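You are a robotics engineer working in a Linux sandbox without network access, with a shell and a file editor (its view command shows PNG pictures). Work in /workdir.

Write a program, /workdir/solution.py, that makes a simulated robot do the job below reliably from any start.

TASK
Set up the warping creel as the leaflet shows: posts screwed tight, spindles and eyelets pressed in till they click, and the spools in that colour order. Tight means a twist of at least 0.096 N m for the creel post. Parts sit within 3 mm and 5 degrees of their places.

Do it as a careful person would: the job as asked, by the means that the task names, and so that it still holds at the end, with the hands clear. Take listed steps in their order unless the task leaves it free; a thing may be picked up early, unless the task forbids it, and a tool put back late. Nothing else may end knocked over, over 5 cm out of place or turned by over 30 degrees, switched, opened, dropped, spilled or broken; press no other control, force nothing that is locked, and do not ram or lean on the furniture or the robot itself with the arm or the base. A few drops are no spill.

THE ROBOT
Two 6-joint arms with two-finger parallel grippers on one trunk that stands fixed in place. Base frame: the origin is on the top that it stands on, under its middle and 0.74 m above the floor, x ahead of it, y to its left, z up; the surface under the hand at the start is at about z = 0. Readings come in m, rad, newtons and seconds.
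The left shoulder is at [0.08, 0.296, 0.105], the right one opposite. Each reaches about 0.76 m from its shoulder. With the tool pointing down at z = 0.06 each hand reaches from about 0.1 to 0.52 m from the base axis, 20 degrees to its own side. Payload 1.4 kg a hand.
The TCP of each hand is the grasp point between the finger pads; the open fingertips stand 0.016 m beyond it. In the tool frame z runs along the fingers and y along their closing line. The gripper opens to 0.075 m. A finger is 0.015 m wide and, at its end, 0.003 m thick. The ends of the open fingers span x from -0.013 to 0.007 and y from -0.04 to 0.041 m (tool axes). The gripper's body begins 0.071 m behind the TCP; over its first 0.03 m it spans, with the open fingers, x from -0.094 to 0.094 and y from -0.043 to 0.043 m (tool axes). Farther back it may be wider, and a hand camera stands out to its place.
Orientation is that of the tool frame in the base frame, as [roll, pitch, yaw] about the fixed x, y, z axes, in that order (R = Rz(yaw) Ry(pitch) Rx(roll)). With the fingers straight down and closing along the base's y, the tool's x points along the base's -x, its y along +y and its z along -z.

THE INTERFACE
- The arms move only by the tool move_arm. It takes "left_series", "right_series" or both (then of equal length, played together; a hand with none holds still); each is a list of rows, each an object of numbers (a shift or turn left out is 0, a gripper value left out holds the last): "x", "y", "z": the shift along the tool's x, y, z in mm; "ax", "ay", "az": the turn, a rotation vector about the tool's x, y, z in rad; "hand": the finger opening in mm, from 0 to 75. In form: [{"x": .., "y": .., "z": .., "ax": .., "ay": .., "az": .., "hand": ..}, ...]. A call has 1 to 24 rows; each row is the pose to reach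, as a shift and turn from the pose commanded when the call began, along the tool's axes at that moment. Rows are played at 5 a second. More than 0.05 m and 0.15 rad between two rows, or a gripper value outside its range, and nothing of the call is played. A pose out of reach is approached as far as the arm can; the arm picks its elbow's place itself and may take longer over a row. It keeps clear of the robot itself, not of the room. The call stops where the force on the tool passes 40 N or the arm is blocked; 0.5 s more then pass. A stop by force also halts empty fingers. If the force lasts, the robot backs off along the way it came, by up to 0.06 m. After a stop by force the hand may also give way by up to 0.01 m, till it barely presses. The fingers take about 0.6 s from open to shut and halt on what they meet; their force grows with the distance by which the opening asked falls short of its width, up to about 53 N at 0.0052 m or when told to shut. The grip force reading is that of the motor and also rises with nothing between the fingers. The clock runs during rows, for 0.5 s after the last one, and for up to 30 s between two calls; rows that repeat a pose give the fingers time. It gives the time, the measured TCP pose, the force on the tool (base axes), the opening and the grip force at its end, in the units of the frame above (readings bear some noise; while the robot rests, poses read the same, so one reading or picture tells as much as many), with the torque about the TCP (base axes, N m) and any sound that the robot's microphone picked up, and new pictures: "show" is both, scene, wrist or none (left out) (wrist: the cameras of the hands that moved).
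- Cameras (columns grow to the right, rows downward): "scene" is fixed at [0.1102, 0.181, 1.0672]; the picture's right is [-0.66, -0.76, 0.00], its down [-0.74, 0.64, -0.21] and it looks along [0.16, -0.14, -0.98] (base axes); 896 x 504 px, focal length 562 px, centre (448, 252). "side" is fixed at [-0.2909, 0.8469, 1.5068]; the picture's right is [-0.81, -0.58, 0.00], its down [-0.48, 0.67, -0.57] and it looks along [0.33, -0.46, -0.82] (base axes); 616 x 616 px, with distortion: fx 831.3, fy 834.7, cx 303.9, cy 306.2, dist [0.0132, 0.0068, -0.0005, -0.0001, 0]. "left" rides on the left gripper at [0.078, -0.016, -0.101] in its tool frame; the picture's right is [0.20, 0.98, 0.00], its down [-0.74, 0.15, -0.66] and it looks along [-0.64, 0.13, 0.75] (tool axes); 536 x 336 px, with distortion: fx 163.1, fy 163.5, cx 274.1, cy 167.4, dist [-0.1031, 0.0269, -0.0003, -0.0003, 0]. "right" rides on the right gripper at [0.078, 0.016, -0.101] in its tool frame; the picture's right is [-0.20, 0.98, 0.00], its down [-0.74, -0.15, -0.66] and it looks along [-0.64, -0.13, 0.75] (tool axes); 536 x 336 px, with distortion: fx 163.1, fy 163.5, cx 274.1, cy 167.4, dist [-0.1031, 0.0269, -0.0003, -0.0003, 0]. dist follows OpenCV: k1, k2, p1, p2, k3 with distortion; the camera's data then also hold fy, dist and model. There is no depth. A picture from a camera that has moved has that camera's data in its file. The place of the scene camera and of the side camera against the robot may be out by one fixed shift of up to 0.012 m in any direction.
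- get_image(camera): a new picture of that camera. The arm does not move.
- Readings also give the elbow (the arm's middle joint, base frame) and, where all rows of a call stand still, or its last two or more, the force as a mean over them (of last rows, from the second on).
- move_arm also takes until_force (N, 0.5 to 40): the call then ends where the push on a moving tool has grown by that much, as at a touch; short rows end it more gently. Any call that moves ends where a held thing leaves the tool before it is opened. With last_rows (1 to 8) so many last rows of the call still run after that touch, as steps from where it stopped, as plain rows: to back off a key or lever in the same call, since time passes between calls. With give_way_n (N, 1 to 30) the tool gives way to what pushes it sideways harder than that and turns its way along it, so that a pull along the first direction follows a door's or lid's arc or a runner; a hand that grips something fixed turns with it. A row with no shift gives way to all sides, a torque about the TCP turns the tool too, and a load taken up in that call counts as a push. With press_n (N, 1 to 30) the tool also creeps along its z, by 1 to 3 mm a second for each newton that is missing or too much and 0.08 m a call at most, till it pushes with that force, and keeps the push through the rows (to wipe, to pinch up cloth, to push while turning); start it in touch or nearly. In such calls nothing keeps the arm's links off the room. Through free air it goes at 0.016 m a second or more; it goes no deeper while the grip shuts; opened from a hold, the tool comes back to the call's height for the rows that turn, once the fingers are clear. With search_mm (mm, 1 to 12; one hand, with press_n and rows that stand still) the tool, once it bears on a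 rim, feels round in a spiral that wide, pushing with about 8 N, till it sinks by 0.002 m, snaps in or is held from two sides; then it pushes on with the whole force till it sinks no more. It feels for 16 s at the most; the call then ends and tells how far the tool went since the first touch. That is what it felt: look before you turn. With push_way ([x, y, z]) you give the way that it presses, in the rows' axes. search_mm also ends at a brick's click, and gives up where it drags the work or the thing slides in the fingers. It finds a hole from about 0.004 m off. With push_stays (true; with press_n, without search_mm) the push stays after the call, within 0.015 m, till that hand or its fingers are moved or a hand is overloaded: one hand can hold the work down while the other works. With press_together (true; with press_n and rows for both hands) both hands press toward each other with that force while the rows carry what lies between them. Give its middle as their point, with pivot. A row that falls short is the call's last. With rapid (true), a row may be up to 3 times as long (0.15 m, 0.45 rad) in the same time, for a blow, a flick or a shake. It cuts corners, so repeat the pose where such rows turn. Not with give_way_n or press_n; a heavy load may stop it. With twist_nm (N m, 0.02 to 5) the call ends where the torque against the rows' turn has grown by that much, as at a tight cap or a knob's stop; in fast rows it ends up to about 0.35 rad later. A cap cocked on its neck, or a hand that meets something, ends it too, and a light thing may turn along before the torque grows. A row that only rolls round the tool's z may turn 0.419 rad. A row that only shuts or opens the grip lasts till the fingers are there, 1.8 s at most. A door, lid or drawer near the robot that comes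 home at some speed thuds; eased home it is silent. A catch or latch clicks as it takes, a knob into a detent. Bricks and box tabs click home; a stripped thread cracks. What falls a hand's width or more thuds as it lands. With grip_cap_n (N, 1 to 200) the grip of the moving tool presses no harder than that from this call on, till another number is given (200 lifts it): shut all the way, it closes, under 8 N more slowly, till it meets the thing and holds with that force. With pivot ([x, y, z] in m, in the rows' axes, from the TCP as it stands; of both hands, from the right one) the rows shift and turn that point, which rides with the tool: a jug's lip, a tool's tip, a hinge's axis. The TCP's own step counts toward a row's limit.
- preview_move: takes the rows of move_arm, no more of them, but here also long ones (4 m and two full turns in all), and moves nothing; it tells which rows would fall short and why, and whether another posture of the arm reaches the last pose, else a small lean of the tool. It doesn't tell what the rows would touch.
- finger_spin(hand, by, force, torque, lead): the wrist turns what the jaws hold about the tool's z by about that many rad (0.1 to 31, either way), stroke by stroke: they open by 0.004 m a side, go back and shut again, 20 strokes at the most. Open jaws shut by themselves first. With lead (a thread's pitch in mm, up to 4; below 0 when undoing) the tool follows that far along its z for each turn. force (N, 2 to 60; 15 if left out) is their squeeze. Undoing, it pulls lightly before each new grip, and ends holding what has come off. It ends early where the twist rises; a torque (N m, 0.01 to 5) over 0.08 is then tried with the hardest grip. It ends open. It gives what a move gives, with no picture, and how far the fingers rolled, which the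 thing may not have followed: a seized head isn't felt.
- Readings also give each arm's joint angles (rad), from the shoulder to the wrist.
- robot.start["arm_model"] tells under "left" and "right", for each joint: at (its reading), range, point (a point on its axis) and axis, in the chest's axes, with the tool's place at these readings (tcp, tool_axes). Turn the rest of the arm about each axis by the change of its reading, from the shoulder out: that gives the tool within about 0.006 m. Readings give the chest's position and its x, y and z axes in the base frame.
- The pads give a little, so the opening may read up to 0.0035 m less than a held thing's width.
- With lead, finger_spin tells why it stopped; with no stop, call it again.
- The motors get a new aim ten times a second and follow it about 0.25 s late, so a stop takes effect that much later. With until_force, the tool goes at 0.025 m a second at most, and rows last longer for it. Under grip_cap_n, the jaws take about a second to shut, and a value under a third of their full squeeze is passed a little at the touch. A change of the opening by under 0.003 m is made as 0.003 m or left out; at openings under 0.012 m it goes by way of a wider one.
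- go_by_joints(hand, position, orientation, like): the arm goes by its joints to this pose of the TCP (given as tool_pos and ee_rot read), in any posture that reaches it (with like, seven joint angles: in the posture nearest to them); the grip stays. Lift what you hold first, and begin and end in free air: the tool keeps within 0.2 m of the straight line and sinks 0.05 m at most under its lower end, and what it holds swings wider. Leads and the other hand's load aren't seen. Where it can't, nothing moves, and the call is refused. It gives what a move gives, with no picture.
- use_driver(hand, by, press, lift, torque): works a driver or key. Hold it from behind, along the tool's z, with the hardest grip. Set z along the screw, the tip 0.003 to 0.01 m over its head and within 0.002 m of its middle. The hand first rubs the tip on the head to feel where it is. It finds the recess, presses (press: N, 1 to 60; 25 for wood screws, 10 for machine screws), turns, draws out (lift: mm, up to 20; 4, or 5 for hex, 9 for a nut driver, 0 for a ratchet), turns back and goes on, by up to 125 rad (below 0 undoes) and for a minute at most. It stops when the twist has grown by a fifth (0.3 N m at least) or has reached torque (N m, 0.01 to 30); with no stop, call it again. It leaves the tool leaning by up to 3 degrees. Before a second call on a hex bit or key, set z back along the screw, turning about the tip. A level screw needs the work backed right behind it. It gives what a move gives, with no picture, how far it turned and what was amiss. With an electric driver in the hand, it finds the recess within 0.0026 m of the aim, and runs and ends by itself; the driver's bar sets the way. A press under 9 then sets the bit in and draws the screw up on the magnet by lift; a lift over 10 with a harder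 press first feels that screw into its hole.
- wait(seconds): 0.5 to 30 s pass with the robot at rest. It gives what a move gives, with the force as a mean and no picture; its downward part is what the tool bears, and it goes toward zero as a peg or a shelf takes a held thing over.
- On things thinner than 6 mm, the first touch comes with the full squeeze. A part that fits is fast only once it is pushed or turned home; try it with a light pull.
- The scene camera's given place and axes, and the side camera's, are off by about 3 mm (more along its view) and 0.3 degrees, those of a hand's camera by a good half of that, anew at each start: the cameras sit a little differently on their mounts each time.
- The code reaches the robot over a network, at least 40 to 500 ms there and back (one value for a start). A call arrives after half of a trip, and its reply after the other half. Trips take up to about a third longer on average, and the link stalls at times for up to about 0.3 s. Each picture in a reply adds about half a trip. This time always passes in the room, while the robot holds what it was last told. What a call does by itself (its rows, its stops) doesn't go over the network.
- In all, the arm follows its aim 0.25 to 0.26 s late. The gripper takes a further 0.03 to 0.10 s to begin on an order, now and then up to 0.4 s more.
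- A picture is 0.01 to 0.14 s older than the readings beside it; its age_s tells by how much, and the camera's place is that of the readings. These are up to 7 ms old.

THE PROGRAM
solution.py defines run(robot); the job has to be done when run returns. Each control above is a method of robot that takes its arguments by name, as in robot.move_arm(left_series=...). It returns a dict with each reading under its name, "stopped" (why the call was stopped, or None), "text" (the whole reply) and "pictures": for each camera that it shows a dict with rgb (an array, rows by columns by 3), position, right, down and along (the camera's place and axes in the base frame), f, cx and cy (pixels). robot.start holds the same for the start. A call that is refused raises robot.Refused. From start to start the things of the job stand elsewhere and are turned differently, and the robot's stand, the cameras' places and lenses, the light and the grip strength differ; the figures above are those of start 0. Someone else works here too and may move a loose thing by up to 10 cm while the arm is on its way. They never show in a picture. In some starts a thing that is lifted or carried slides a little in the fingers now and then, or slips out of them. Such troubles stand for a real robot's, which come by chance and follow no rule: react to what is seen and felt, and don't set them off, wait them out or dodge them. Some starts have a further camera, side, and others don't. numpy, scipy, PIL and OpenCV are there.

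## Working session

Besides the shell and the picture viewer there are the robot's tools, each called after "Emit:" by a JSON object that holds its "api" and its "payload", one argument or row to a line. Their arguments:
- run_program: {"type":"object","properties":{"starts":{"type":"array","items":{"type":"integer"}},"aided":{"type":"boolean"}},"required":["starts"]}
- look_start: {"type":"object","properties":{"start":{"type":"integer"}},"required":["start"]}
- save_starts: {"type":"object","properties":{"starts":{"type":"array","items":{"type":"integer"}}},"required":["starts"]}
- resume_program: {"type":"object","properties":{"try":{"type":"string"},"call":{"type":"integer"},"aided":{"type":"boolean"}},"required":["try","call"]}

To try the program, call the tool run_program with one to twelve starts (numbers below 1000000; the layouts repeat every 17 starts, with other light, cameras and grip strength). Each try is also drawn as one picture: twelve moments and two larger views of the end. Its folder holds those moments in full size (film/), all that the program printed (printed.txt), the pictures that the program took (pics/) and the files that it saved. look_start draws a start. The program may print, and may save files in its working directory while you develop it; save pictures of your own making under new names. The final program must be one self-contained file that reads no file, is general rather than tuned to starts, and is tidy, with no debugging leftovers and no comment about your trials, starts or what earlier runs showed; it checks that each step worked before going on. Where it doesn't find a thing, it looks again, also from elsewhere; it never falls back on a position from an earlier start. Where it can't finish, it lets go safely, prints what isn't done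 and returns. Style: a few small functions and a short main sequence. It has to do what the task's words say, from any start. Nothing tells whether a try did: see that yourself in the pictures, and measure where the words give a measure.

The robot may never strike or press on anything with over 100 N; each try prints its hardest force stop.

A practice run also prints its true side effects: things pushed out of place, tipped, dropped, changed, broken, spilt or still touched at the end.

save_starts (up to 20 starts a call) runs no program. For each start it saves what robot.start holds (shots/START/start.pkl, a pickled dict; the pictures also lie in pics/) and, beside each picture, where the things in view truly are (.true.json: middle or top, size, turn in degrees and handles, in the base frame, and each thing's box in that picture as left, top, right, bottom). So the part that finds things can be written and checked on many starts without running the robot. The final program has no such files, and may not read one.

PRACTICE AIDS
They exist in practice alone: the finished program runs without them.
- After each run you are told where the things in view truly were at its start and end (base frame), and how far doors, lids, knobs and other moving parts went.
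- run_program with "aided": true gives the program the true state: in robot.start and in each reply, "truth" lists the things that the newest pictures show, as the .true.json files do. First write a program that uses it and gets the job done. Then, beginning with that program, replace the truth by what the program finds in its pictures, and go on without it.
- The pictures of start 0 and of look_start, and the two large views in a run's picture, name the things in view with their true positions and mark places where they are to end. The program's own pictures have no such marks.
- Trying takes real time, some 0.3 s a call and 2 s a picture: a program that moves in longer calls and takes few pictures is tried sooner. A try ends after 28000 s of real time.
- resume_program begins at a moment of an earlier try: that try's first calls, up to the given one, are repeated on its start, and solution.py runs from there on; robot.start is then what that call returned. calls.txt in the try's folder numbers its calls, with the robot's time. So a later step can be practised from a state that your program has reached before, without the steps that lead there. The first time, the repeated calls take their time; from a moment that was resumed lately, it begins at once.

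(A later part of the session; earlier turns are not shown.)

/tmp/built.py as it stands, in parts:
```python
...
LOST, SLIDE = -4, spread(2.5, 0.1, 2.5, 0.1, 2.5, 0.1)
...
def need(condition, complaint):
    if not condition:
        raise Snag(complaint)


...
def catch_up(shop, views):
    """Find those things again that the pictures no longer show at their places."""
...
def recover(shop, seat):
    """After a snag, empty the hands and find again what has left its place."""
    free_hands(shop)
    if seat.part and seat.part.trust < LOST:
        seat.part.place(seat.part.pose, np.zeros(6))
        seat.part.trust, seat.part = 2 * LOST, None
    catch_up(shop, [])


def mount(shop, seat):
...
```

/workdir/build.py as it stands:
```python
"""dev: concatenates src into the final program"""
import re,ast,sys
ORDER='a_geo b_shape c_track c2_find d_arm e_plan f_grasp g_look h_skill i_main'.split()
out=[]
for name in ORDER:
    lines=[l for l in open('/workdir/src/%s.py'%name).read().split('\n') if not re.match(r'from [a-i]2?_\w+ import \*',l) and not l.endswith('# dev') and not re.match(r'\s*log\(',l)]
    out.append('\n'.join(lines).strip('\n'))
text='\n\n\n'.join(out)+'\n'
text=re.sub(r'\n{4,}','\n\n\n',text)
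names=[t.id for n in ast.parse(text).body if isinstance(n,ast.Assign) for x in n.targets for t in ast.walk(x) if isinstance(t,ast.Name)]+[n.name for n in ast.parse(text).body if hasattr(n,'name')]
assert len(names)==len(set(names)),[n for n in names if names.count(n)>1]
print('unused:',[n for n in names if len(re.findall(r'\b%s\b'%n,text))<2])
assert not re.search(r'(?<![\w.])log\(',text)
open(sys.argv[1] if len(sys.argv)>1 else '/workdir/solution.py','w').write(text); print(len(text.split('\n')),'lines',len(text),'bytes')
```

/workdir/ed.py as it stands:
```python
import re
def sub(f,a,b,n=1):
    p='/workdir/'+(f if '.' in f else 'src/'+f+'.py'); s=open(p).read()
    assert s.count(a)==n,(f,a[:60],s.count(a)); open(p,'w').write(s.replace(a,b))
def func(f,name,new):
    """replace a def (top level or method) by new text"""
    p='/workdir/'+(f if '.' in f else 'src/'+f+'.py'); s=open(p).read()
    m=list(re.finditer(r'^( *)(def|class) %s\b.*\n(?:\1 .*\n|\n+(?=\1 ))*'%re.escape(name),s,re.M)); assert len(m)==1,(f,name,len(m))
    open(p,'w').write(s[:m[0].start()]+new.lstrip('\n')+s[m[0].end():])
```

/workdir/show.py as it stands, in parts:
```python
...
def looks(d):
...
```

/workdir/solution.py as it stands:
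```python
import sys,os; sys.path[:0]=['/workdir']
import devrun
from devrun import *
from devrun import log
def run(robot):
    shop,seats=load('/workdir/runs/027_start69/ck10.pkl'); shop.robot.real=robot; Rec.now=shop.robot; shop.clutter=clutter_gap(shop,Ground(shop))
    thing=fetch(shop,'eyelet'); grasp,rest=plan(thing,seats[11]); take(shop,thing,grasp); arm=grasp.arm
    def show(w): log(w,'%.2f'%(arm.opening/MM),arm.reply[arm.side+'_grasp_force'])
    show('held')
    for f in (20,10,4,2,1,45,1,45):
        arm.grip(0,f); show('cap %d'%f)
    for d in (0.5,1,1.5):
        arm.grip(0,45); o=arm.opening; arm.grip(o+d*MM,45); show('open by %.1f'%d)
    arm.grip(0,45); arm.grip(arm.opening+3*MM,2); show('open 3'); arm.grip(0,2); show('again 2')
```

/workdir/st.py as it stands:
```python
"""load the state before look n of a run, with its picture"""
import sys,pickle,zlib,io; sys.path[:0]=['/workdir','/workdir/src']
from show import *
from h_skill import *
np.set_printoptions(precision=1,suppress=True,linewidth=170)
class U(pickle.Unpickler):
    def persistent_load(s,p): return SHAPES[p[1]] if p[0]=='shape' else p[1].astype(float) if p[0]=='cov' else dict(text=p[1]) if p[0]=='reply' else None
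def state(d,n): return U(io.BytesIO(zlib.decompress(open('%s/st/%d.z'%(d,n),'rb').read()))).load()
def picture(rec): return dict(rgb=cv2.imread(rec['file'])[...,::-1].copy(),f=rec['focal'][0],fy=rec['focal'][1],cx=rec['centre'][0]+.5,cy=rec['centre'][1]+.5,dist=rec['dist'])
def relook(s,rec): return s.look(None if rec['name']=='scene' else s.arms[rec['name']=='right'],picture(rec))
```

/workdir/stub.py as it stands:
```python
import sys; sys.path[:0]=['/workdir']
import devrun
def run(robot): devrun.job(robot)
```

```bash
cd /workdir; cat src/c2_find.py
```

```text
from c_track import *

# ---------------------------------------------------------------- finding things in pictures

COLOURS = ('blue', 'red', 'yellow', 'white')
# The tilts at which a kind of thing may be met, each with its spread (both in degrees) and its weight.
UPRIGHT, LYING = (0, 0, 1), (90, 7, 1)
STANCES = {'leaflet': [(30, 0.3, 1)], 'post': [UPRIGHT, UPRIGHT, LYING], 'spindle': [LYING, LYING, LYING, UPRIGHT],
           'eyelet': [(90, 0.3, 1), (90, 0.3, 1), (74, 0.3, 1), (74, 0.3, 1), (80, 7, 0.85), (0, 0, 1.1), (180, 0, 0.65)],
           **dict.fromkeys(COLOURS, [UPRIGHT, UPRIGHT, LYING])}
FIELD = np.array([[-0.05, -0.65], [0.68, 1.0]])
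CELL = 5 * MM
GRID = np.stack(np.meshgrid(*(np.arange(lo + CELL / 2, hi, CELL) for lo, hi in FIELD.T), [0]), -1)[:, :, 0]
RIVALS = TINTS[[COLOUR[name] for name in ('table', 'cherry', 'birch', 'china', 'blue', 'red', 'yellow')]]


def in_field(points):
    return ((points[..., :2] > FIELD[0]) & (points[..., :2] < FIELD[1])).all(-1)


def bare_table(view):
    """The cells of the grid at which a view shows the bare table."""
    pixels = view.project(GRID)
    return view.shows(pixels) & (view.sample(view.table(), pixels, cv2.INTER_NEAREST) > 0)


def on_map(grid, points):
    """Values of a map of the field at points."""
    size = np.array(grid.shape[::-1])
    cell = np.clip((np.nan_to_num(points[..., :2]) - FIELD[0]) / (FIELD[1] - FIELD[0]) * size, 0, size - 1).astype(int)
    return grid[cell[..., 1], cell[..., 0]]


class Ground:
    """The height of the table and of the flat things on it."""

    def __init__(self, world):
        self.heights = np.zeros(np.rint((FIELD[1] - FIELD[0]) / MM).astype(int)[::-1], np.float32)
        tops = [apply(thing.pose, [(lo[0], lo[1], hi[2]), (hi[0], lo[1], hi[2]), hi, (lo[0], hi[1], hi[2])])
                for thing in world.seen if thing.pose[2, 2] > 0.99 for lo, hi in thing.shape.boxes]
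        for top in sorted((top for top in tops if top[0, 2] < 0.06), key=lambda top: top[0, 2]):
            cv2.fillConvexPoly(self.heights, np.rint((top[:, :2] - FIELD[0]) / MM).astype(np.int32), float(top[:, 2].mean()))
        self.limits = cv2.erode(self.heights, np.ones((5, 5))), cv2.dilate(self.heights, np.ones((13, 13)))

    def at(self, points):
        return on_map(self.heights, points)

    def rest(self, shape, places):
        """Poses of a shape let down at places (x, y, yaw, tilt, perch); an upright peg is taken to stand in a hole.

        Beside a step in the ground, the perch tells how far up that step a rod lies, from 0 to 1."""
        m = pose(places[:, :3] * [1, 1, 0], Z * places[:, 2:3]) @ pose((0, 0, 0), Y * places[:, 3:4])
        if shape.rods:
            z, radius = np.array([(z, r) for z0, z1, r, _ in shape.rods for z in np.linspace(z0, z1, 5)]).T
            axis = apply(m, z[:, None] * Z)
            low, high = ((on_map(limit, axis) + radius * np.abs(np.sin(places[:, 3:4])) - axis[..., 2]).max(1) for limit in self.limits)
            m[:, 2, 3] = low + places[:, 4].clip(0, 1) * (high - low)
        m[:, 2, 3] = np.where(np.cos(places[:, 3]) > 0.8, self.at(places), m[:, 2, 3])
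        return m


def barred(world):
    """The cells of the grid that the robot or the wall stands on."""
    return np.any([thing.shape.distance(apply(inv(thing.pose), GRID + 0.02 * Z)) < 0
                   for thing in world.things if thing.kind in ('foot', 'mast', 'wall')], 0)


def clutter_gap(world, ground):
    """A map of the signed distance from whatever is large and is neither bare table nor a known thing."""
    eye = np.array([0.3, 0.2, 50])
    covered = world.cast(eye, unit(GRID - eye).reshape(-1, 3))[0].reshape(world.bare.shape) < norm(GRID - eye, axis=2) - MM
    other = ~(world.bare | covered | barred(world) | (ground.at(GRID) > 0))
    large = cv2.morphologyEx(other.astype(np.uint8), cv2.MORPH_OPEN, cv2.getStructuringElement(cv2.MORPH_ELLIPSE, (12, 12)))
    return (cv2.distanceTransform(1 - large, cv2.DIST_L2, 3) - cv2.distanceTransform(large, cv2.DIST_L2, 3)) * CELL


class Clues:
    """The edges of a view that the known things don't account for, next to pixels of a shape's colour."""

    def __init__(self, world, view, shape):
        self.view, self.shape, size = view, shape, view.mask.shape[::-1]
        grid = np.stack(np.meshgrid(*(np.arange(1.5, n, 4) for n in size)), -1)
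        rays = view.rays(grid)
        depth, colour = world.cast(view.pose[:3, 3], rays)
        depth = np.minimum(depth, 9)
        self.depth, within, paper = (cv2.resize(a.reshape(grid.shape[:2]).astype(np.float32), size) for a in
                                     (depth, in_field(view.pose[:3, 3] + rays * depth[:, None]), colour == COLOUR['label']))
        self.known = view.mask | (paper > 0.1)
        self.explain(world, world.seen)
        self.table, bare, smooth = np.zeros_like(view.mask), view.table() * (within > 0.5), view.balanced()
        if bare.any():
            cv2.fillConvexPoly(self.table, cv2.convexHull(cv2.findNonZero(bare)), 1)
        self.table = cv2.dilate(self.table, np.ones((25, 25))) * (within > 0.5)
        tint, light = chroma(smooth), smooth.mean(2) - LEVELS[shape.colour].mean()
        own, *others = (np.square(tint - each) @ np.ones(3, np.float32) for each in (TINTS[shape.colour], *RIVALS))
        vivid = float(norm(TINTS[shape.colour]))
        keenness = 0.5 if shape.rods else 0.25
        self.likeness = np.exp(-keenness * (own / (0.13 + 0.3 * vivid) ** 2 + np.maximum(own - np.min(others, 0), 0) / 0.2 ** 2
                                            + np.minimum(light + 0.45, 0) ** 2 / (0.15 + 0.8 * vivid) ** 2)) * (paper < 0.1)
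        self.relief, self.glare = self.likeness, view.glare()
        if shape.colour == COLOUR['china']:
            self.likeness = np.maximum(self.likeness, self.glare * (paper < 0.1))
            self.relief = self.likeness * (1 + 3 * np.maximum(cv2.GaussianBlur(view.log[..., 2], (0, 0), 0.5) - 5.2, 0))
        dx, dy = (cv2.Scharr(view.log, -1, *order) / 32 for order in ((1, 0), (0, 1)))
        field = np.stack([(dx * dx - dy * dy).sum(2), 2 * (dx * dy).sum(2)], -1) / ((dx * dx + dy * dy).sum(2) + 0.07 ** 2)[..., None]
        field *= (cv2.dilate(self.likeness, np.ones((5, 5))) * (self.known == 0))[..., None]
        self.field, self.blur = field, None

    def explain(self, world, things):
        """Rule out the edges of these things as clues."""
        if things:
            edges = Edges(world, self.view, things)
            for pixel, normal, length in zip(edges.pixels, edges.normal, edges.length):
                ends = np.rint(pixel + np.outer([-0.6, 0.6], normal[::-1] * [1, -1]) * length).astype(int)
                cv2.line(self.known, tuple(ends[0]), tuple(ends[1]), 1, 2)

    def blurred(self, blur):
        if blur != self.blur:
            self.blur, self.soft = blur, np.clip(cv2.GaussianBlur(self.field, (0, 0), blur) * (0.75 + 0.6 * blur), -1, 1)
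        return self.soft

    def sees(self, points, pixels):
        behind = norm(points - self.view.pose[:3, 3], axis=-1) - self.view.sample(self.depth, pixels)
        return self.view.shows(pixels) & (behind < 0.008)

    def filling(self, poses):
        """For each pose how many points of the core the view should show, and how many have the right colour."""
        points = apply(poses, self.shape.core)
        pixels = self.view.project(points)
        shown = self.sees(points, pixels)
        return np.stack([shown.sum(1), (shown * np.minimum(2 * self.view.sample(self.likeness, pixels), 1)).sum(1)])

    def support(self, poses, blur):
        """For each pose the length of outline that the view should show, and how much of it it does show."""
        view, rows, out = self.view, self.shape.sketch, np.zeros((2, len(poses)))
        inside = view.shows(view.project(apply(poses, rows[::9, :3]))).any(1)
        poses = poses[inside]
        eye = np.einsum('nji,nj->ni', poses[:, :3, :3], view.pose[:3, 3] - poses[:, :3, 3])
        if self.shape.rods:
            poses, eye = poses @ about_z(np.arctan2(eye[:, 1], eye[:, 0])), np.c_[norm(eye[:, :2], axis=1), 0 * eye[:, 0], eye[:, 2]]
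        sight = eye[:, None] - rows[:, :3]
        faces = np.stack([(sight * rows[:, 6:9]).sum(2), (sight * rows[:, 9:12]).sum(2)]) / norm(sight, axis=2)
        facing = (faces.max(0) > 0.12) * np.where((faces.min(0) > 0.2) & bool(self.shape.rods), 0.4, 1)
        points = apply(poses, rows[:, :3])
        pixels = view.project(points)
        along = view.project(apply(poses, rows[:, :3] + rows[:, 3:6])) - pixels
        length = norm(along, axis=2) + 1e-6
        c, s = np.moveaxis(along, -1, 0) / length
        field, fresh = view.sample(self.blurred(blur), pixels), view.sample(self.known, pixels, cv2.INTER_NEAREST) == 0
        response = field[..., 0] * (s * s - c * c) - field[..., 1] * 2 * c * s
        if self.shape.rods:
            across = unit(view.project(apply(poses, rows[:, :3] + MM * (rows[:, 6:9] + rows[:, 9:12]))) - pixels) * (0.8 + blur)
            step = view.sample(self.relief, pixels - across) - view.sample(self.relief, pixels + across)
            response = np.maximum(response, np.minimum(1.3 * step, 1) - 0.2)
            facing = facing * (1 - 0.7 * view.sample(self.glare, pixels + across) * (1 - np.maximum(response, 0)))
        weight = facing * self.sees(points, pixels) * np.minimum(length, 6) / 6
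        out[:, inside] = (weight * np.where(fresh, 1, 0.5)).sum(1), (weight * fresh * response).sum(1)
        return out

    def guesses(self, ground, stances, rng, n):
        """Places, with the spread and weight of their stance, at which a piece of the outline lies on an edge of the view."""
        view, field = self.view, self.blurred(1.5)
        odds = (np.square(field).sum(2) * self.table).ravel().astype(float) + 1e-12
        row, column = np.unravel_index(rng.choice(len(odds), n, p=odds / odds.sum()), self.table.shape)
        pixels, angle = np.c_[column, row].astype(float), np.arctan2(*field[row, column].T[::-1]) / 2 + np.pi / 2
        rays, beside = (r / np.maximum(-r[:, 2:], 0.05) for r in (view.rays(pixels), view.rays(pixels + heading(angle)[:, :2])))
        tilt, sway, weight = (np.array(stances)[rng.integers(len(stances), size=n)] * [DEG, DEG, 1]).T
        tilt = tilt + sway * rng.normal(size=n)
        piece = self.shape.sketch[rng.integers(len(self.shape.sketch), size=n)]
        tangent = np.einsum('nij,nj->ni', pose((0, 0, 0), Y * tilt[:, None])[:, :3, :3], piece[:, 3:6])
        yaw = np.arctan2(*(beside - rays).T[1::-1]) - np.arctan2(*tangent.T[1::-1]) + np.pi * rng.integers(2, size=n)
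        places = np.c_[view.pose[:2, 3] + rays[:, :2] * view.pose[2, 3], yaw, tilt, rng.uniform(-0.3, 0.7, n), sway, weight]
        for _ in range(2):
            points = apply(ground.rest(self.shape, places), piece[:, None, :3])[:, 0]
            places[:, :2] += view.pose[:2, 3] + rays[:, :2] * (view.pose[2, 3] - points[:, 2:]) - points[:, :2]
        return places


class Search:
    """A search in some views for things of a kind that aren't yet known."""

    def __init__(self, world, views, kind, keep=48):
        self.world, self.shape, self.ground, self.stances = world, SHAPES[kind], Ground(world), STANCES.get(kind, [UPRIGHT])
        self.clues = [Clues(world, view, self.shape) for view in views]
        self.plain = np.clip(clutter_gap(world, self.ground) / 0.035, 0.15, 1) * ~barred(world)
        self.rng, (lo, hi) = world.rng, self.shape.bounds
        self.ends, self.size = np.array([lo, hi]) * (Z if self.shape.rods else 1), norm(hi - lo)
        seeds = []
        for clue in self.clues:
            places = clue.guesses(self.ground, self.stances, self.rng, 3000 if self.shape.rods else 6000)
            seeds.append(self.choose(places, keep, 1.5, [clue]))
        self.places = np.vstack(seeds)
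        for blur, step, share in ((3, 5, 2), (3, 3.5, 1), (1.5, 2.5, 1), (1.5, 1.5, 0.7), (0.7, 1, 0.5), (0.7, 0.5, 0.5)):
            self.places = self.choose(self.places, int(share * keep), blur)
            for _ in range(3):
                self.places = self.improved(self.places, blur, step * MM)

    def odds(self, poses):
        """A peg is unlikely to stand upright where the ground is too low to have a hole."""
        return np.where((poses[..., 2, 2] > 0.8) & (poses[..., 2, 3] < 0.02) & (self.ends[0, 2] < 0), 0.3, 1)

    def support(self, places, blur, clues=None):
        poses = self.ground.rest(self.shape, places)
        support = sum(clue.support(poses, blur) for clue in clues or self.clues)
        if self.shape.rods:
            shown, right = sum(clue.filling(poses) for clue in self.clues)
            support[1] *= (0.3 + 0.7 * right / (shown + 1)) * on_map(self.plain, places) * places[:, 6] * self.odds(poses)
        for shape, spot in self.world.phantoms:
            support[1, norm(apply(poses, self.ends).mean(1) - spot, axis=1) < 0.2 * self.size] *= 0.7 if shape is self.shape else 1
        return support

    def merit(self, places, *arguments):
        return np.where(in_field(places), [-0.25, 1] @ self.support(places, *arguments), -np.inf)

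    def choose(self, places, n, *arguments):
        """The best places, no two of them alike."""
        marks, chosen = apply(self.ground.rest(self.shape, places), self.ends), []
        for i in np.argsort(-self.merit(places, *arguments))[:12 * n]:
            if len(chosen) < n and (norm(marks[chosen] - marks[i], axis=2).max(1) > 0.008 + 0.08 * self.size).all():
                chosen.append(i)
        return places[chosen]

    def improved(self, places, blur, step, n=8):
        tries, rng = np.repeat(places[:, None], n, 1), self.rng
        slide = heading(tries[:, 1, 2] + np.pi / 2 * rng.integers(2, size=len(tries)))[:, :2]
        tries[:, 1, :2] += slide * rng.normal(size=(len(tries), 1)) * 0.15 * self.size
        moves = rng.normal(size=tries.shape) * step * (np.arange(n) > 1)[:, None]
        tries[..., :3] += moves[..., :3] * [1, 1, 1.5 / self.size]
        tries[..., 3] += moves[..., 3] * 200 * tries[..., 5]
        tries[..., 4] = (tries[..., 4] + moves[..., 4] * 120).clip(0, 1)
        return tries[np.arange(len(tries)), self.merit(np.vstack(tries), blur).reshape(-1, n).argmax(1)]

    def rivals(self, where, n=24):
        """For each stance the best pose about this one, and the stance's weight."""
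        for tilt, sway, weight in sorted(set(self.stances)):
            yaw, middle = np.arange(n) * 2 * np.pi / n, apply(where, self.ends.mean(0))
            spots = middle - heading(yaw) * np.sin(tilt * DEG) * self.ends.mean(0)[2]
            places = np.c_[spots[:, :2], yaw, np.tile([tilt * DEG, 0.3, sway * DEG, weight], (n, 1))]
            for blur, step in [(1.5, 2)] * 3 + [(0.7, 1)] * 3 + [(0.7, 0.5)] * 2:
                places = self.improved(places, blur, step * MM)
            rival = self.ground.rest(self.shape, places)[self.merit(places, 0.7).argmax()]
            yield rival, weight * self.odds(rival)

    def best(self):
        """The likeliest pose that is left, with the outline that the views should show of it and do show."""
        for clue in self.clues:
            clue.explain(self.world, [thing for thing in self.world.things if thing.shape is self.shape])
        poses, merit = self.ground.rest(self.shape, self.places), self.merit(self.places, 0.7)
        for thing in self.world.seen if self.shape.rods else []:
            merit[(thing.shape.distance(apply(inv(thing.pose) @ poses, self.shape.core[-3:])) < -MM).any(1)] = -np.inf
        i = merit.argmax()
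        return poses[i], *self.support(self.places[i:i + 1], 0.7)[:, 0] * np.isfinite(merit[i])
```

```bash
cd /workdir; cat src/c_track.py
```

```text
from b_shape import *

# ---------------------------------------------------------------- the model of the work place


def spread(*values):
    """Standard deviations of a pose: three in mm, three in degrees."""
    return np.array(values) * np.repeat([MM, DEG], 3)


class Node:
    """A pose, given against a parent, whose uncertainty the world keeps; a thing if it has a kind."""

    def __init__(self, world, local=None, sigma=(0,) * 6, parent=None, kind=None):
        self.world, self.parent, self.kind, self.shape = world, parent, kind, SHAPES.get(kind)
        self.known, self.local, self.trust, self.tries = local is not None, np.eye(4) if local is None else local, 0, 0
        self.slots = world.enrol(self, sigma)

    @property
    def pose(self):
        return self.local if self.parent is None else self.parent.pose @ self.local

    def shift(self, step):
        self.local = self.local @ pose(step[:3], step[3:])

    def sensitivity(self):
        """Twist of the node, in its own axes, for each of its unknowns."""
        return np.eye(6)

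    def lineage(self):
        return [self] + (self.parent.lineage() if self.parent else [])

    def place(self, where, sigma, parent=None, axes=None):
        """Start anew at this pose in the world, now riding on parent; sigma holds about the frame axes."""
        self.parent, self.local = parent, where if parent is None else inv(parent.pose) @ where
        self.known, self.trust = True, 0
        self.world.forget(self, 0, np.zeros(6))
        self.world.doubt(self, sigma, where if axes is None else axes)


class World:
    """All nodes, with one covariance of their errors: a Kalman filter that is fed with edges from pictures."""

    def __init__(self):
        self.nodes, self.cov = [], np.zeros((0, 0))

    @property
    def things(self):
        return [node for node in self.nodes if node.shape and node.known]

    @property
    def seen(self):
        return [thing for thing in self.things if thing.shape.seen]

    def enrol(self, node, sigma):
        start, n = len(self.cov), len(sigma)
        self.nodes.append(node)
        self.cov = np.pad(self.cov, (0, n))
        self.cov[start:, start:] = np.diag(np.square(sigma))
        return np.arange(start, start + n)

    def forget(self, node, keep, sigma):
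        """Scale what is known of a node's error by keep and add fresh doubt."""
        self.cov[node.slots] *= keep
        self.cov[:, node.slots] *= keep
        self.cov[node.slots, node.slots] += np.square(sigma)

    def doubt(self, node, sigma, axes):
        """Add doubt about a node's pose that holds along and about the axes of a frame."""
        m = inv(node.pose) @ axes
        turn = m[:3, :3]
        root = np.block([[turn, np.cross(m[:3, 3], turn.T).T], [np.zeros((3, 3)), turn]]) * sigma
        self.cov[np.ix_(node.slots, node.slots)] += root @ root.T

    def jacobian(self, node, points, directions):
        """How far points fixed to a node move along the directions, for each unknown."""
        rows = np.zeros((len(points), len(self.cov)))
        for link in node.lineage() if node else []:
            m = link.pose
            moment = np.cross(points - m[:3, 3], directions)
            rows[:, link.slots] = np.hstack([directions @ m[:3, :3], moment @ m[:3, :3]]) @ link.sensitivity()
        return rows

    def shift(self, step):
        for node in self.nodes:
            node.shift(step[node.slots])

    def cast(self, eye, rays, skin=0.0):
        """Distance and colour of the first thing that each ray meets."""
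        with np.errstate(divide='ignore'):
            depth = np.where(rays[:, 2] < 0, -(eye[2] + skin) / rays[:, 2], np.inf)
        colour = np.where(depth < 0.9, COLOUR['table'], COLOUR['unknown'])
        for thing in self.seen:
            m = thing.pose
            start, ways = (eye - m[:3, 3]) @ m[:3, :3], rays @ m[:3, :3]
            entry = thing.shape.entry(start, ways, skin)
            nearer = entry < depth
            steel = start[2] + entry[nearer] * ways[nearer, 2] < thing.shape.steel_below
            colour[nearer], depth[nearer] = np.where(steel, COLOUR['steel'], thing.shape.colour), entry[nearer]
        return depth, colour

    def state(self):
        return self.cov.copy(), [(node, dict(vars(node))) for node in self.nodes]

    def restore(self, state):
        self.cov = state[0].copy()
        for node, values in state[1]:
            vars(node).update(values)

    def descend(self, view, things, moved, widths):
        """From a first step on, move all nodes till the edges of the things lie on those in the view."""
        after = self.cov
        self.shift(moved)
        for width in widths:
            edges = Edges(self, view.follow(), things).search(int(2.5 * width + 1))
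            for _ in range(4):
                points = edges.points()
                miss, trust = edges.match(edges.offsets(points), width)
                rows, weight = edges.jacobian(points), trust * edges.share / max(0.6 * width, 0.5) ** 2
                information = rows.T @ (rows * weight[:, None])
                after = np.linalg.solve(np.eye(len(moved)) + self.cov @ information, self.cov)
                step = after @ (rows.T @ (weight * miss) + information @ moved) - moved
                self.shift(step)
                view.follow()
                moved = moved + step
        self.cov = (after + after.T) / 2
        return Edges(self, view, things).tally()

    def first_steps(self, view, things):
        """A few steps, drawn from the present doubt, that bring most edges near those in the view."""
        edges, (values, vectors) = Edges(self, view, things), np.linalg.eigh(self.cov)
        draws = np.random.default_rng(0).normal(size=(2500, len(values))) @ (1.4 * vectors * np.sqrt(np.maximum(values, 0))).T
        offsets = draws @ edges.jacobian(edges.points()).T
        doubt = np.sqrt(np.square(offsets).mean()) if offsets.size else 0
        if doubt < 2.5:
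            return []
        edges.search(int(min(3 * doubt, 45)), 8)
        merit = np.array([edges.match(row, 0.3 * doubt)[1] @ edges.share for row in offsets])
        steps = []
        for _ in range(4):
            steps.append(draws[merit.argmax()])
            merit[np.square(offsets - offsets[merit.argmax()]).mean(1) < (0.4 * doubt) ** 2] = 0
        return steps

    def attempt(self, view, things):
        """The tally of the best fit that some first steps lead to, and the state that it would leave."""
        before, steps, tries = self.state(), self.first_steps(view, things), []
        for step in [np.zeros(len(self.cov))] + steps:
            tries.append((self.descend(view, things, step, (6, 3, 1.5, 0.7) if steps else (3, 1.5, 0.7)), self.state()))
            self.restore(before)
        view.follow()
        return max(tries, key=lambda one: one[0].sum(0) @ [-0.2, 1])

    def fit(self, view, things, suspect=None):
        """Bring the model into line with a view, if it can be; gives for each thing its outline expected and shown.

        Things that the view doesn't show where they should be are given to suspect, which may add doubt for a second try."""
        before = self.state()
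        tally, after = self.attempt(view, things)
        astray = tally @ [-0.3, 1] < -2
        if suspect and any([suspect(thing) for thing in itertools.compress(things, astray)]):
            second = self.attempt(view, things)
            if (second[0] - tally).sum(0) @ [-0.2, 1] > 5 and (second[0][astray] @ [-0.35, 1]).max() > 4.5:
                log('   rescued', [(t.kind, a, b) for t, a, b in zip(things, tally, second[0]) if a @ [-0.3, 1] < -2])
                tally, after = second
        view.fitted = np.maximum(tally @ [-0.3, 1], -2).sum() > 3
        self.restore(after if view.fitted else before)
        view.follow()
        return dict(zip(things, tally))


class View:
    """One picture, taken by the camera at a node."""

    def __init__(self, picture, camera, mask=None):
        self.rgb, self.camera = picture['rgb'], camera
        self.log = np.log(self.rgb.astype(np.float32) + 12)
        self.focal = np.array([picture['f'], picture.get('fy', picture['f'])])
        self.centre = np.array([picture['cx'], picture['cy']]) - 0.5
        self.dist = np.array(picture.get('dist', np.zeros(5)), float)
        self.mask = np.zeros(self.rgb.shape[:2], np.uint8) if mask is None else mask
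        self.pose, self.fitted = camera.pose, False

    def follow(self):
        if self.camera:
            self.pose = self.camera.pose
        return self

    @cached_property
    def cast(self):
        """The colour of the light, judged by the green table."""
        green = self.log[..., 1] > np.maximum(self.log[..., 0], self.log[..., 2]) + 0.03
        green = cv2.erode((green & (self.mask == 0)).astype(np.uint8), np.ones((9, 9))) > 0
        return np.median(self.log[green], 0) - LEVELS[COLOUR['table']] if green.sum() > 200 else np.zeros(3, np.float32)

    def balanced(self):
        return cv2.GaussianBlur(self.log, (0, 0), 0.8) - self.cast

    def glare(self):
        """How nearly each pixel is washed out, from 0 to 1."""
        palest = cv2.GaussianBlur(self.rgb.min(2).astype(np.float32), (0, 0), 0.8)
        return np.clip((palest - max(np.percentile(palest, 99.9), 230)) / 25 + 1.3, 0, 1)

    def table(self):
        """The pixels that show bare table."""
        like = norm(chroma(self.balanced()) - TINTS[COLOUR['table']], axis=2) < 0.1
        return cv2.erode((like & (self.mask == 0)).astype(np.uint8), np.ones((3, 3)))

    def hide(self, balls):
        """Mask what these balls cover."""
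        size = balls[:, 3] / norm(balls[:, :3] - self.pose[:3, 3], axis=1) * self.focal[0] * 1.05 + 2.5
        for pixel, radius in zip(self.project(balls[:, :3]), size):
            if np.abs(pixel).max() < 2000:
                cv2.circle(self.mask, tuple(np.rint(pixel).astype(int)), int(radius + 0.5), 1, -1)

    def project(self, points):
        local = (points - self.pose[:3, 3]) @ self.pose[:3, :3]
        depth = np.maximum(local[..., 2], 0.25 * norm(local, axis=-1) + 1e-9)
        x, y = local[..., 0] / depth, local[..., 1] / depth
        k1, k2, p1, p2, k3 = self.dist
        r = x * x + y * y
        gain = 1 + r * (k1 + r * (k2 + r * k3))
        pixels = np.stack([x * gain + 2 * p1 * x * y + p2 * (r + 2 * x * x),
                           y * gain + p1 * (r + 2 * y * y) + 2 * p2 * x * y], -1) * self.focal + self.centre
        return np.where((local[..., 2] < depth)[..., None], -1e4, pixels)

    def rays(self, pixels):
        flat = ((pixels - self.centre) / self.focal).reshape(-1, 2)
        if flat.size:
            flat = cv2.undistortPointsIter(flat[:, None], np.eye(3), self.dist, None, None, (cv2.TERM_CRITERIA_COUNT, 25, 0))[:, 0]
        return unit(np.c_[flat, np.ones(len(flat))]) @ self.pose[:3, :3].T

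    def sample(self, image, pixels, mode=cv2.INTER_LINEAR):
        out = np.zeros(pixels.shape[:-1] + image.shape[2:], image.dtype)
        if out.size:
            maps = pixels.astype(np.float32).reshape(len(pixels), -1, 2)
            out.flat = cv2.remap(image, maps[..., 0], maps[..., 1], mode, borderMode=cv2.BORDER_REPLICATE)
        return out

    def shows(self, pixels, border=3):
        size = np.array(self.rgb.shape[1::-1])
        inside = ((pixels >= border) & (pixels < size - border)).all(-1)
        column, row = np.moveaxis(np.clip(np.rint(pixels), 0, size - 1).astype(int), -1, 0)
        return inside & (self.mask[row, column] == 0)


def chroma(log):
    """The part of a log colour that shade doesn't change."""
    return log - log.mean(-1, keepdims=True)


LEVELS = np.log(np.array(list(PALETTE.values()), np.float32) + 12)
TINTS = chroma(LEVELS)


class Edges:
    """The edge points of some things that a view should show, and the edges that it does show near them."""

    def __init__(self, world, view, things):
        self.world, self.view, self.things = world, view, things
        eye, rows, owner = view.pose[:3, 3], [], []
        for i, thing in enumerate(things):
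            m = thing.pose
            local = thing.shape.edges_from(apply(inv(m), eye))
            rows.append(np.c_[local[:, :3], apply(m, local[:, :3]), local[:, 3:6] @ m[:3, :3].T, local[:, 12]])
            owner += [i] * len(local)
        rows, owner = np.vstack(rows), np.array(owner, int)
        pixels = view.project(rows[:, 3:6])
        along = view.project(rows[:, 3:6] + MM * rows[:, 6:9]) - pixels
        keep = view.shows(pixels) & (norm(along, axis=1) > 0.08) & (norm(along, axis=1) < 9)
        sight = rows[keep, 3:6] - eye
        keep[keep] = world.cast(eye, unit(sight), 0.4 * MM)[0] > norm(sight, axis=1) - 0.2 * MM
        self.local, self.owner, self.pixels = rows[keep, :3], owner[keep], pixels[keep]
        self.normal = unit(along[keep]) @ [[0, 1], [-1, 0]]
        self.mark = rows[keep, 9].astype(int)
        self.outward = np.sign(((view.project(rows[keep, 3:6] + MM * np.cross(rows[keep, 6:9], Z)) - self.pixels)
                                * self.normal).sum(1))
        spacing = np.array([thing.shape.spacing for thing in things])[self.owner]
        self.length = norm(along[keep], axis=1) * spacing / MM
        self.share = np.clip(self.length / 6, 0.15, 1)

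    def points(self):
        out = np.zeros_like(self.local)
        for i, thing in enumerate(self.things):
            out[self.owner == i] = apply(thing.pose, self.local[self.owner == i])
        return out

    def offsets(self, points):
        """How far across its edge each point now lies from where the search began, in pixels."""
        return ((self.view.project(points) - self.pixels) * self.normal).sum(1)

    def jacobian(self, points):
        slope = np.stack([self.offsets(points + 1e-5 * axis) for axis in (X, Y, Z)], 1)
        slope = (slope - self.offsets(points)[:, None]) / 1e-5
        rows = -self.world.jacobian(self.view.camera, points, slope)
        for i, thing in enumerate(self.things):
            mine = self.owner == i
            rows[mine] += self.world.jacobian(thing, points[mine], slope[mine])
        return rows

    def search(self, reach, count=5):
        """Keep the best few edges within reach of each point, rated by strength and by the colours on their sides."""
        view, steps = self.view, np.arange(-reach - 2.5, reach + 2.6, 0.5)
        line = self.pixels[:, None] + steps[:, None] * self.normal[:, None]
        along = (self.normal @ [[0, 1], [-1, 0]])[:, None]
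        profile = sum(view.sample(view.log, line + k * along) for k in (-0.8, 0, 0.8)) / 3
        value = np.exp(profile)
        strength = norm((value[:, 6:-4] - value[:, 4:-6]), axis=2)
        change = (profile[:, 8:-2] + profile[:, 10:] - profile[:, 2:-8] - profile[:, :-10]) / 2
        contrast = norm(profile[:, 7:-3] - profile[:, 3:-7], axis=2)
        rating = contrast ** 2 / (contrast ** 2 + 0.13 ** 2) * self.colour_match(change) * view.shows(line[:, 5:-5], 1)
        before, peak, after = strength[:, :-2], strength[:, 1:-1], strength[:, 2:]
        rating = np.where((peak > before) & (peak >= after), rating[:, 1:-1], 0)
        place = steps[6:-6] + 0.25 * (after - before) / np.maximum(2 * peak - before - after, 1e-6)
        best = np.argsort(-rating, 1)[:, :count]
        self.found, self.rating = np.take_along_axis(place, best, 1), np.take_along_axis(rating, best, 1)
        return self

    def colour_match(self, change):
        eye = self.view.pose[:3, 3]
        sides = [self.world.cast(eye, self.view.rays(self.pixels + k * self.normal))[1] for k in (-1.2, 1.2)]
        for side, sign in zip(sides, (-1, 1)):
            inner = (self.mark >= 0) & (self.outward == -sign)
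            side[inner] = self.mark[inner]
        wanted = TINTS[sides[1]] - TINTS[sides[0]]
        miss = norm(chroma(change) - wanted[:, None], axis=2) / (0.13 + 0.45 * norm(wanted, axis=1))[:, None]
        match = np.exp(-0.5 * miss ** 2)
        match[(sides[0] == COLOUR['unknown']) | (sides[1] == COLOUR['unknown'])] = 0.6
        hole = self.mark == COLOUR['hole']
        match[hole] = np.clip(change[hole].mean(2) * self.outward[hole, None] / 0.3, 0, 1)
        self.share = self.share * np.where((sides[0] == sides[1]) & ~hole, 0.5, 1)
        return match

    def match(self, offsets, width):
        """For each point the miss to its likeliest edge, and how far that edge is to be trusted."""
        miss = self.found - offsets[:, None]
        trust = self.rating / (1 + (miss / np.reshape(width, (-1, 1))) ** 2) ** 2
        best = trust.argmax(1)[:, None]
        return np.take_along_axis(miss, best, 1)[:, 0], np.take_along_axis(trust, best, 1)[:, 0]

    def tally(self):
        """For each thing the length of outline that the view should show, and how much of it it does show."""
        trust = self.search(3).match(np.zeros(len(self.pixels)), 1.0)[1]
        return np.stack([np.bincount(self.owner, self.share * part, len(self.things)) for part in (1, trust)], 1)
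```

```bash
cd /workdir; cat b4.sh b4.py; ls runs | tail -30; du -sh runs; df -h /workdir | tail -1
```

```text
#!/bin/bash
export OMP_NUM_THREADS=1; cd /workdir
python b4.py 0 2 & python b4.py 1 2; wait
python - <<'EOP'
import pickle,collections,numpy as np,os
R=sorted(sum((pickle.load(open('/tmp/scratch/b4_%d.pkl'%i,'rb')) for i in (0,1)),[]),key=lambda r:r[0])
for part in ([r for r in R if 'start65' in r[0]],[r for r in R if 'start65' not in r[0]]):
    print(dict(collections.Counter(r[1] for r in part)),'good share pct',np.percentile([float(r[2].split()[1]) for r in part if r[1]=='good'] or [0],[5,25,50]).round(2))
if os.environ.get('V'):
  for r in R:
    if r[1] in('false','miss','bad'): print(*r)
EOP
"""benchmark: locate eyelets in recorded pairs of close views; b4.py make | b4.py part nparts"""
from st import *
import os,re,a_geo,time
out=[]; a_geo.log.out=lambda *w: out.append(w)
def patch(s):
    s.__dict__.setdefault("phantoms",[]); s.phantoms.clear()
    for a in s.arms:
        if not hasattr(a,'plinth'): a.plinth=[n for n in s.nodes if n.kind=='foot'][a.side=='right']
    return s
if sys.argv[1]=='make':
    cases=[]
    for d in sorted(glob.glob('/workdir/runs/02[27]_start*')):
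        L=looks(d); ns=sorted({int(l[:4]) for l in open(d+'/log.txt') if 'locate eyelet' in l}); mine=[]
        for n in ns:
            i=max(i for i,r in enumerate(L) if r['n']<=n); r1,r2=L[i-1],L[i]
            if 'scene' in (r1['name'],r2['name']) or not r2['truth'] or not(r1['fitted'] and r2['fitted']) or not os.path.exists('%s/st/%d.z'%(d,r2['n'])): continue
            Bs=[t for r in L[:i+1] for t in r['truth'] or [] if t['name']=='creel base']
            if not Bs: continue
            b=[t[1] for t in r2['things'] if t[0]=='base'][0]; off=(b[:3,3]-Bs[-1]['centre'])*[1,1,0]
            U=[dict(p=np.array(t['centre'])+off,tilt=t['tilt']) for t in r2['truth'] if 'eyelet' in t['name'] and 'board' not in t['name'] and t['centre'][2]<.15]
            v1,v2=rebuild(d,r1)[1],rebuild(d,r2)[1]
            for u in U: u['near']=all(v.shows(v.project(u['p']),15) and norm(u['p']-v.pose[:3,3])<.25 for v in (v1,v2))
            if any(u['near'] for u in U): mine.append((d,r1,r2,U))
        k=20 if d.endswith('65') else 4
        cases+=mine[::max(1,len(mine)//k)][:k]
    pickle.dump(cases,open('/tmp/scratch/b4.pkl','wb')); print(len(cases))
else:
    res=[]
    for d,r1,r2,U in pickle.load(open('/tmp/scratch/b4.pkl','rb'))[int(sys.argv[1])::int(sys.argv[2])]:
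        s=patch(state(d,r2['n'])); v1=rebuild(d,r1)[1]; v1.camera=None; v2=relook(s,r2)
        for t in s.loose(['eyelet']): t.known=False
        out.clear(); locate(s,'eyelet',[v1,v2]); O=[o for o in out if 'locate' in o[0]]; got=set(); name=d[-11:]+' %d'%r2['n']
        for t,o in zip(s.loose(['eyelet']),O):
            j=min(range(len(U)),key=lambda j:norm(U[j]['p']-middle(t))); u=U[j]; e=(middle(t)-u['p'])/MM; et=np.arccos(np.clip(t.pose[2,2],-1,1))/DEG-u['tilt']
            if norm(e)>20 or j in got: res.append((name,'false',o[-1],(middle(t)/MM).round()))
            else:
                got.add(j); bad=norm(e[:2])>3 or abs(e[2])>2.5 or abs(et)>20
                res.append((name,('bad' if bad else 'good')+('' if u['near'] else '_far'),o[-1],e.round(),round(et)))
        res+=[(name,'miss',O[-1][-1] if O else '',(u['p']/MM).round()) for j,u in enumerate(U) if u['near'] and j not in got]
    pickle.dump(res,open('/tmp/scratch/b4_%s.pkl'%sys.argv[1],'wb'))
021_start45
022_start51
022_start52
022_start53
022_start55
022_start56
022_start57
022_start58
022_start59
023_start52
024_start52
025_start52
026_start52
027_start60
027_start61
027_start62
027_start63
027_start64
027_start65
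027_start66
027_start67
027_start68
027_start69
028_start68
029_start70
029_start72
030_start69
031_start69
032_start69
033_start69
4.5G	runs
/dev/vda        252G  7.2G   74G   9% /
```

```bash
cd /workdir; ls /tmp/scratch/b4.pkl; python - <<'E'
from ed import *
sub('b4.py',"    res=[]\n","    res=[]; W=float(os.environ.get('W74',1)); STANCES['eyelet'][2]=STANCES['eyelet'][3]=(74,0.3,W); STANCES['eyelet'][4]=(80,7,float(os.environ.get('W80',.85)))\n")
sub('b4.py',"o[-1],e.round(),round(et)))","o[-1],e.round(),round(et),round(u['tilt'])))")
sub('b4.sh',"if os.environ.get('V')","print('tilt (true,err):',sorted(collections.Counter((r[5]//5*5,int(round(r[4]/8.))*8) for r in R if r[1] in('good','bad')).items()))\nif os.environ.get('V')")
E
time W74=1 ./b4.sh; W74=0.88 W80=0.8 ./b4.sh
```

```text
/tmp/scratch/b4.pkl
{'good': 12, 'bad': 17, 'false': 3, 'good_far': 2, 'bad_far': 2, 'miss': 4} good share pct [0.43 0.48 0.5 ]
{'good': 88, 'bad': 9, 'miss': 6, 'bad_far': 4, 'good_far': 5, 'false': 3} good share pct [0.44 0.54 0.6 ]
tilt (true,err): [((0, 0), 13), ((55, 16), 1), ((55, 32), 1), ((60, 8), 2), ((70, 0), 10), ((75, 0), 5), ((75, 16), 2), ((80, 8), 1), ((90, -24), 1), ((90, -16), 11), ((90, -8), 6), ((90, 0), 70), ((90, 88), 1), ((95, -8), 2)]
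{'bad': 17, 'good': 12, 'good_far': 2, 'bad_far': 2, 'false': 1, 'miss': 4} good share pct [0.42 0.46 0.51]
{'good': 88, 'miss': 7, 'bad': 8, 'good_far': 3, 'false': 3, 'bad_far': 3} good share pct [0.4  0.51 0.57]
tilt (true,err): [((0, 0), 12), ((55, 32), 2), ((60, 8), 1), ((70, 0), 9), ((70, 16), 1), ((75, 0), 4), ((75, 16), 3), ((80, 8), 1), ((90, -16), 13), ((90, -8), 4), ((90, 0), 72), ((90, 88), 1), ((95, -8), 2)]
real	3m48.322s
user	7m18.277s
sys	0m0.707s
```

```bash
cd /workdir; cat st.py | head -40; cat > t16.py <<'E'
from st import *
import collections
for d in sorted(glob.glob('/workdir/runs/027_start*')):
    L=looks(d); low=collections.defaultdict(list)
    for r in L:
        for i,t in enumerate(r['things']):
            if t[4] in('base','rail','spindle') and t[2]<-4: low[t[0]].append((r['n'],round(t[2])))
    print(d[-7:],{k:(len(v),v[0],v[-1]) for k,v in low.items()}, 'end', [ (t[0][:3],round(t[2])) for t in L[-1]['things'] if t[2]<0])
E
OMP_NUM_THREADS=1 python t16.py
```

```text
"""load the state before look n of a run, with its picture"""
import sys,pickle,zlib,io; sys.path[:0]=['/workdir','/workdir/src']
from show import *
from h_skill import *
np.set_printoptions(precision=1,suppress=True,linewidth=170)
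class U(pickle.Unpickler):
    def persistent_load(s,p): return SHAPES[p[1]] if p[0]=='shape' else p[1].astype(float) if p[0]=='cov' else dict(text=p[1]) if p[0]=='reply' else None
def state(d,n): return U(io.BytesIO(zlib.decompress(open('%s/st/%d.z'%(d,n),'rb').read()))).load()
def picture(rec): return dict(rgb=cv2.imread(rec['file'])[...,::-1].copy(),f=rec['focal'][0],fy=rec['focal'][1],cx=rec['centre'][0]+.5,cy=rec['centre'][1]+.5,dist=rec['dist'])
def relook(s,rec): return s.look(None if rec['name']=='scene' else s.arms[rec['name']=='right'],picture(rec))
start60 {'spindle': (7, (860, -5), (881, -4))} end [('whi', 0), ('spi', 0)]
start61 {} end []
start62 {} end [('spi', -2), ('eye', -1)]
start63 {'spindle': (1, (363, -7), (363, -7)), 'red': (2, (586, -4), (587, -4))} end []
start64 {'spindle': (1, (264, -9), (264, -9))} end []
start65 {} end []
start66 {'red': (7, (707, -6), (730, -4))} end []
start67 {} end [('eye', -5)]
start68 {} end []
start69 {'post': (1, (731, -5), (731, -5)), 'eyelet': (1, (815, -5), (815, -5))} end []
```

```bash
cd /workdir; python - <<'E'
from ed import *
sub('h_skill',"""        seat.part.trust, seat.part = 2 * LOST, None
    catch_up(shop, [])
""","""        seat.part.trust, seat.part = 2 * LOST, None
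    catch_up(shop, [])
    need(seat.on.part.trust > 10 * LOST, 'the %s has left its place' % seat.on.kind)
""")
E
python build.py /tmp/scratch/built.py; rm -rf src_034; cp -r src src_034; cp stub.py solution.py
```

```text
unused: []
2233 lines 114729 bytes
```

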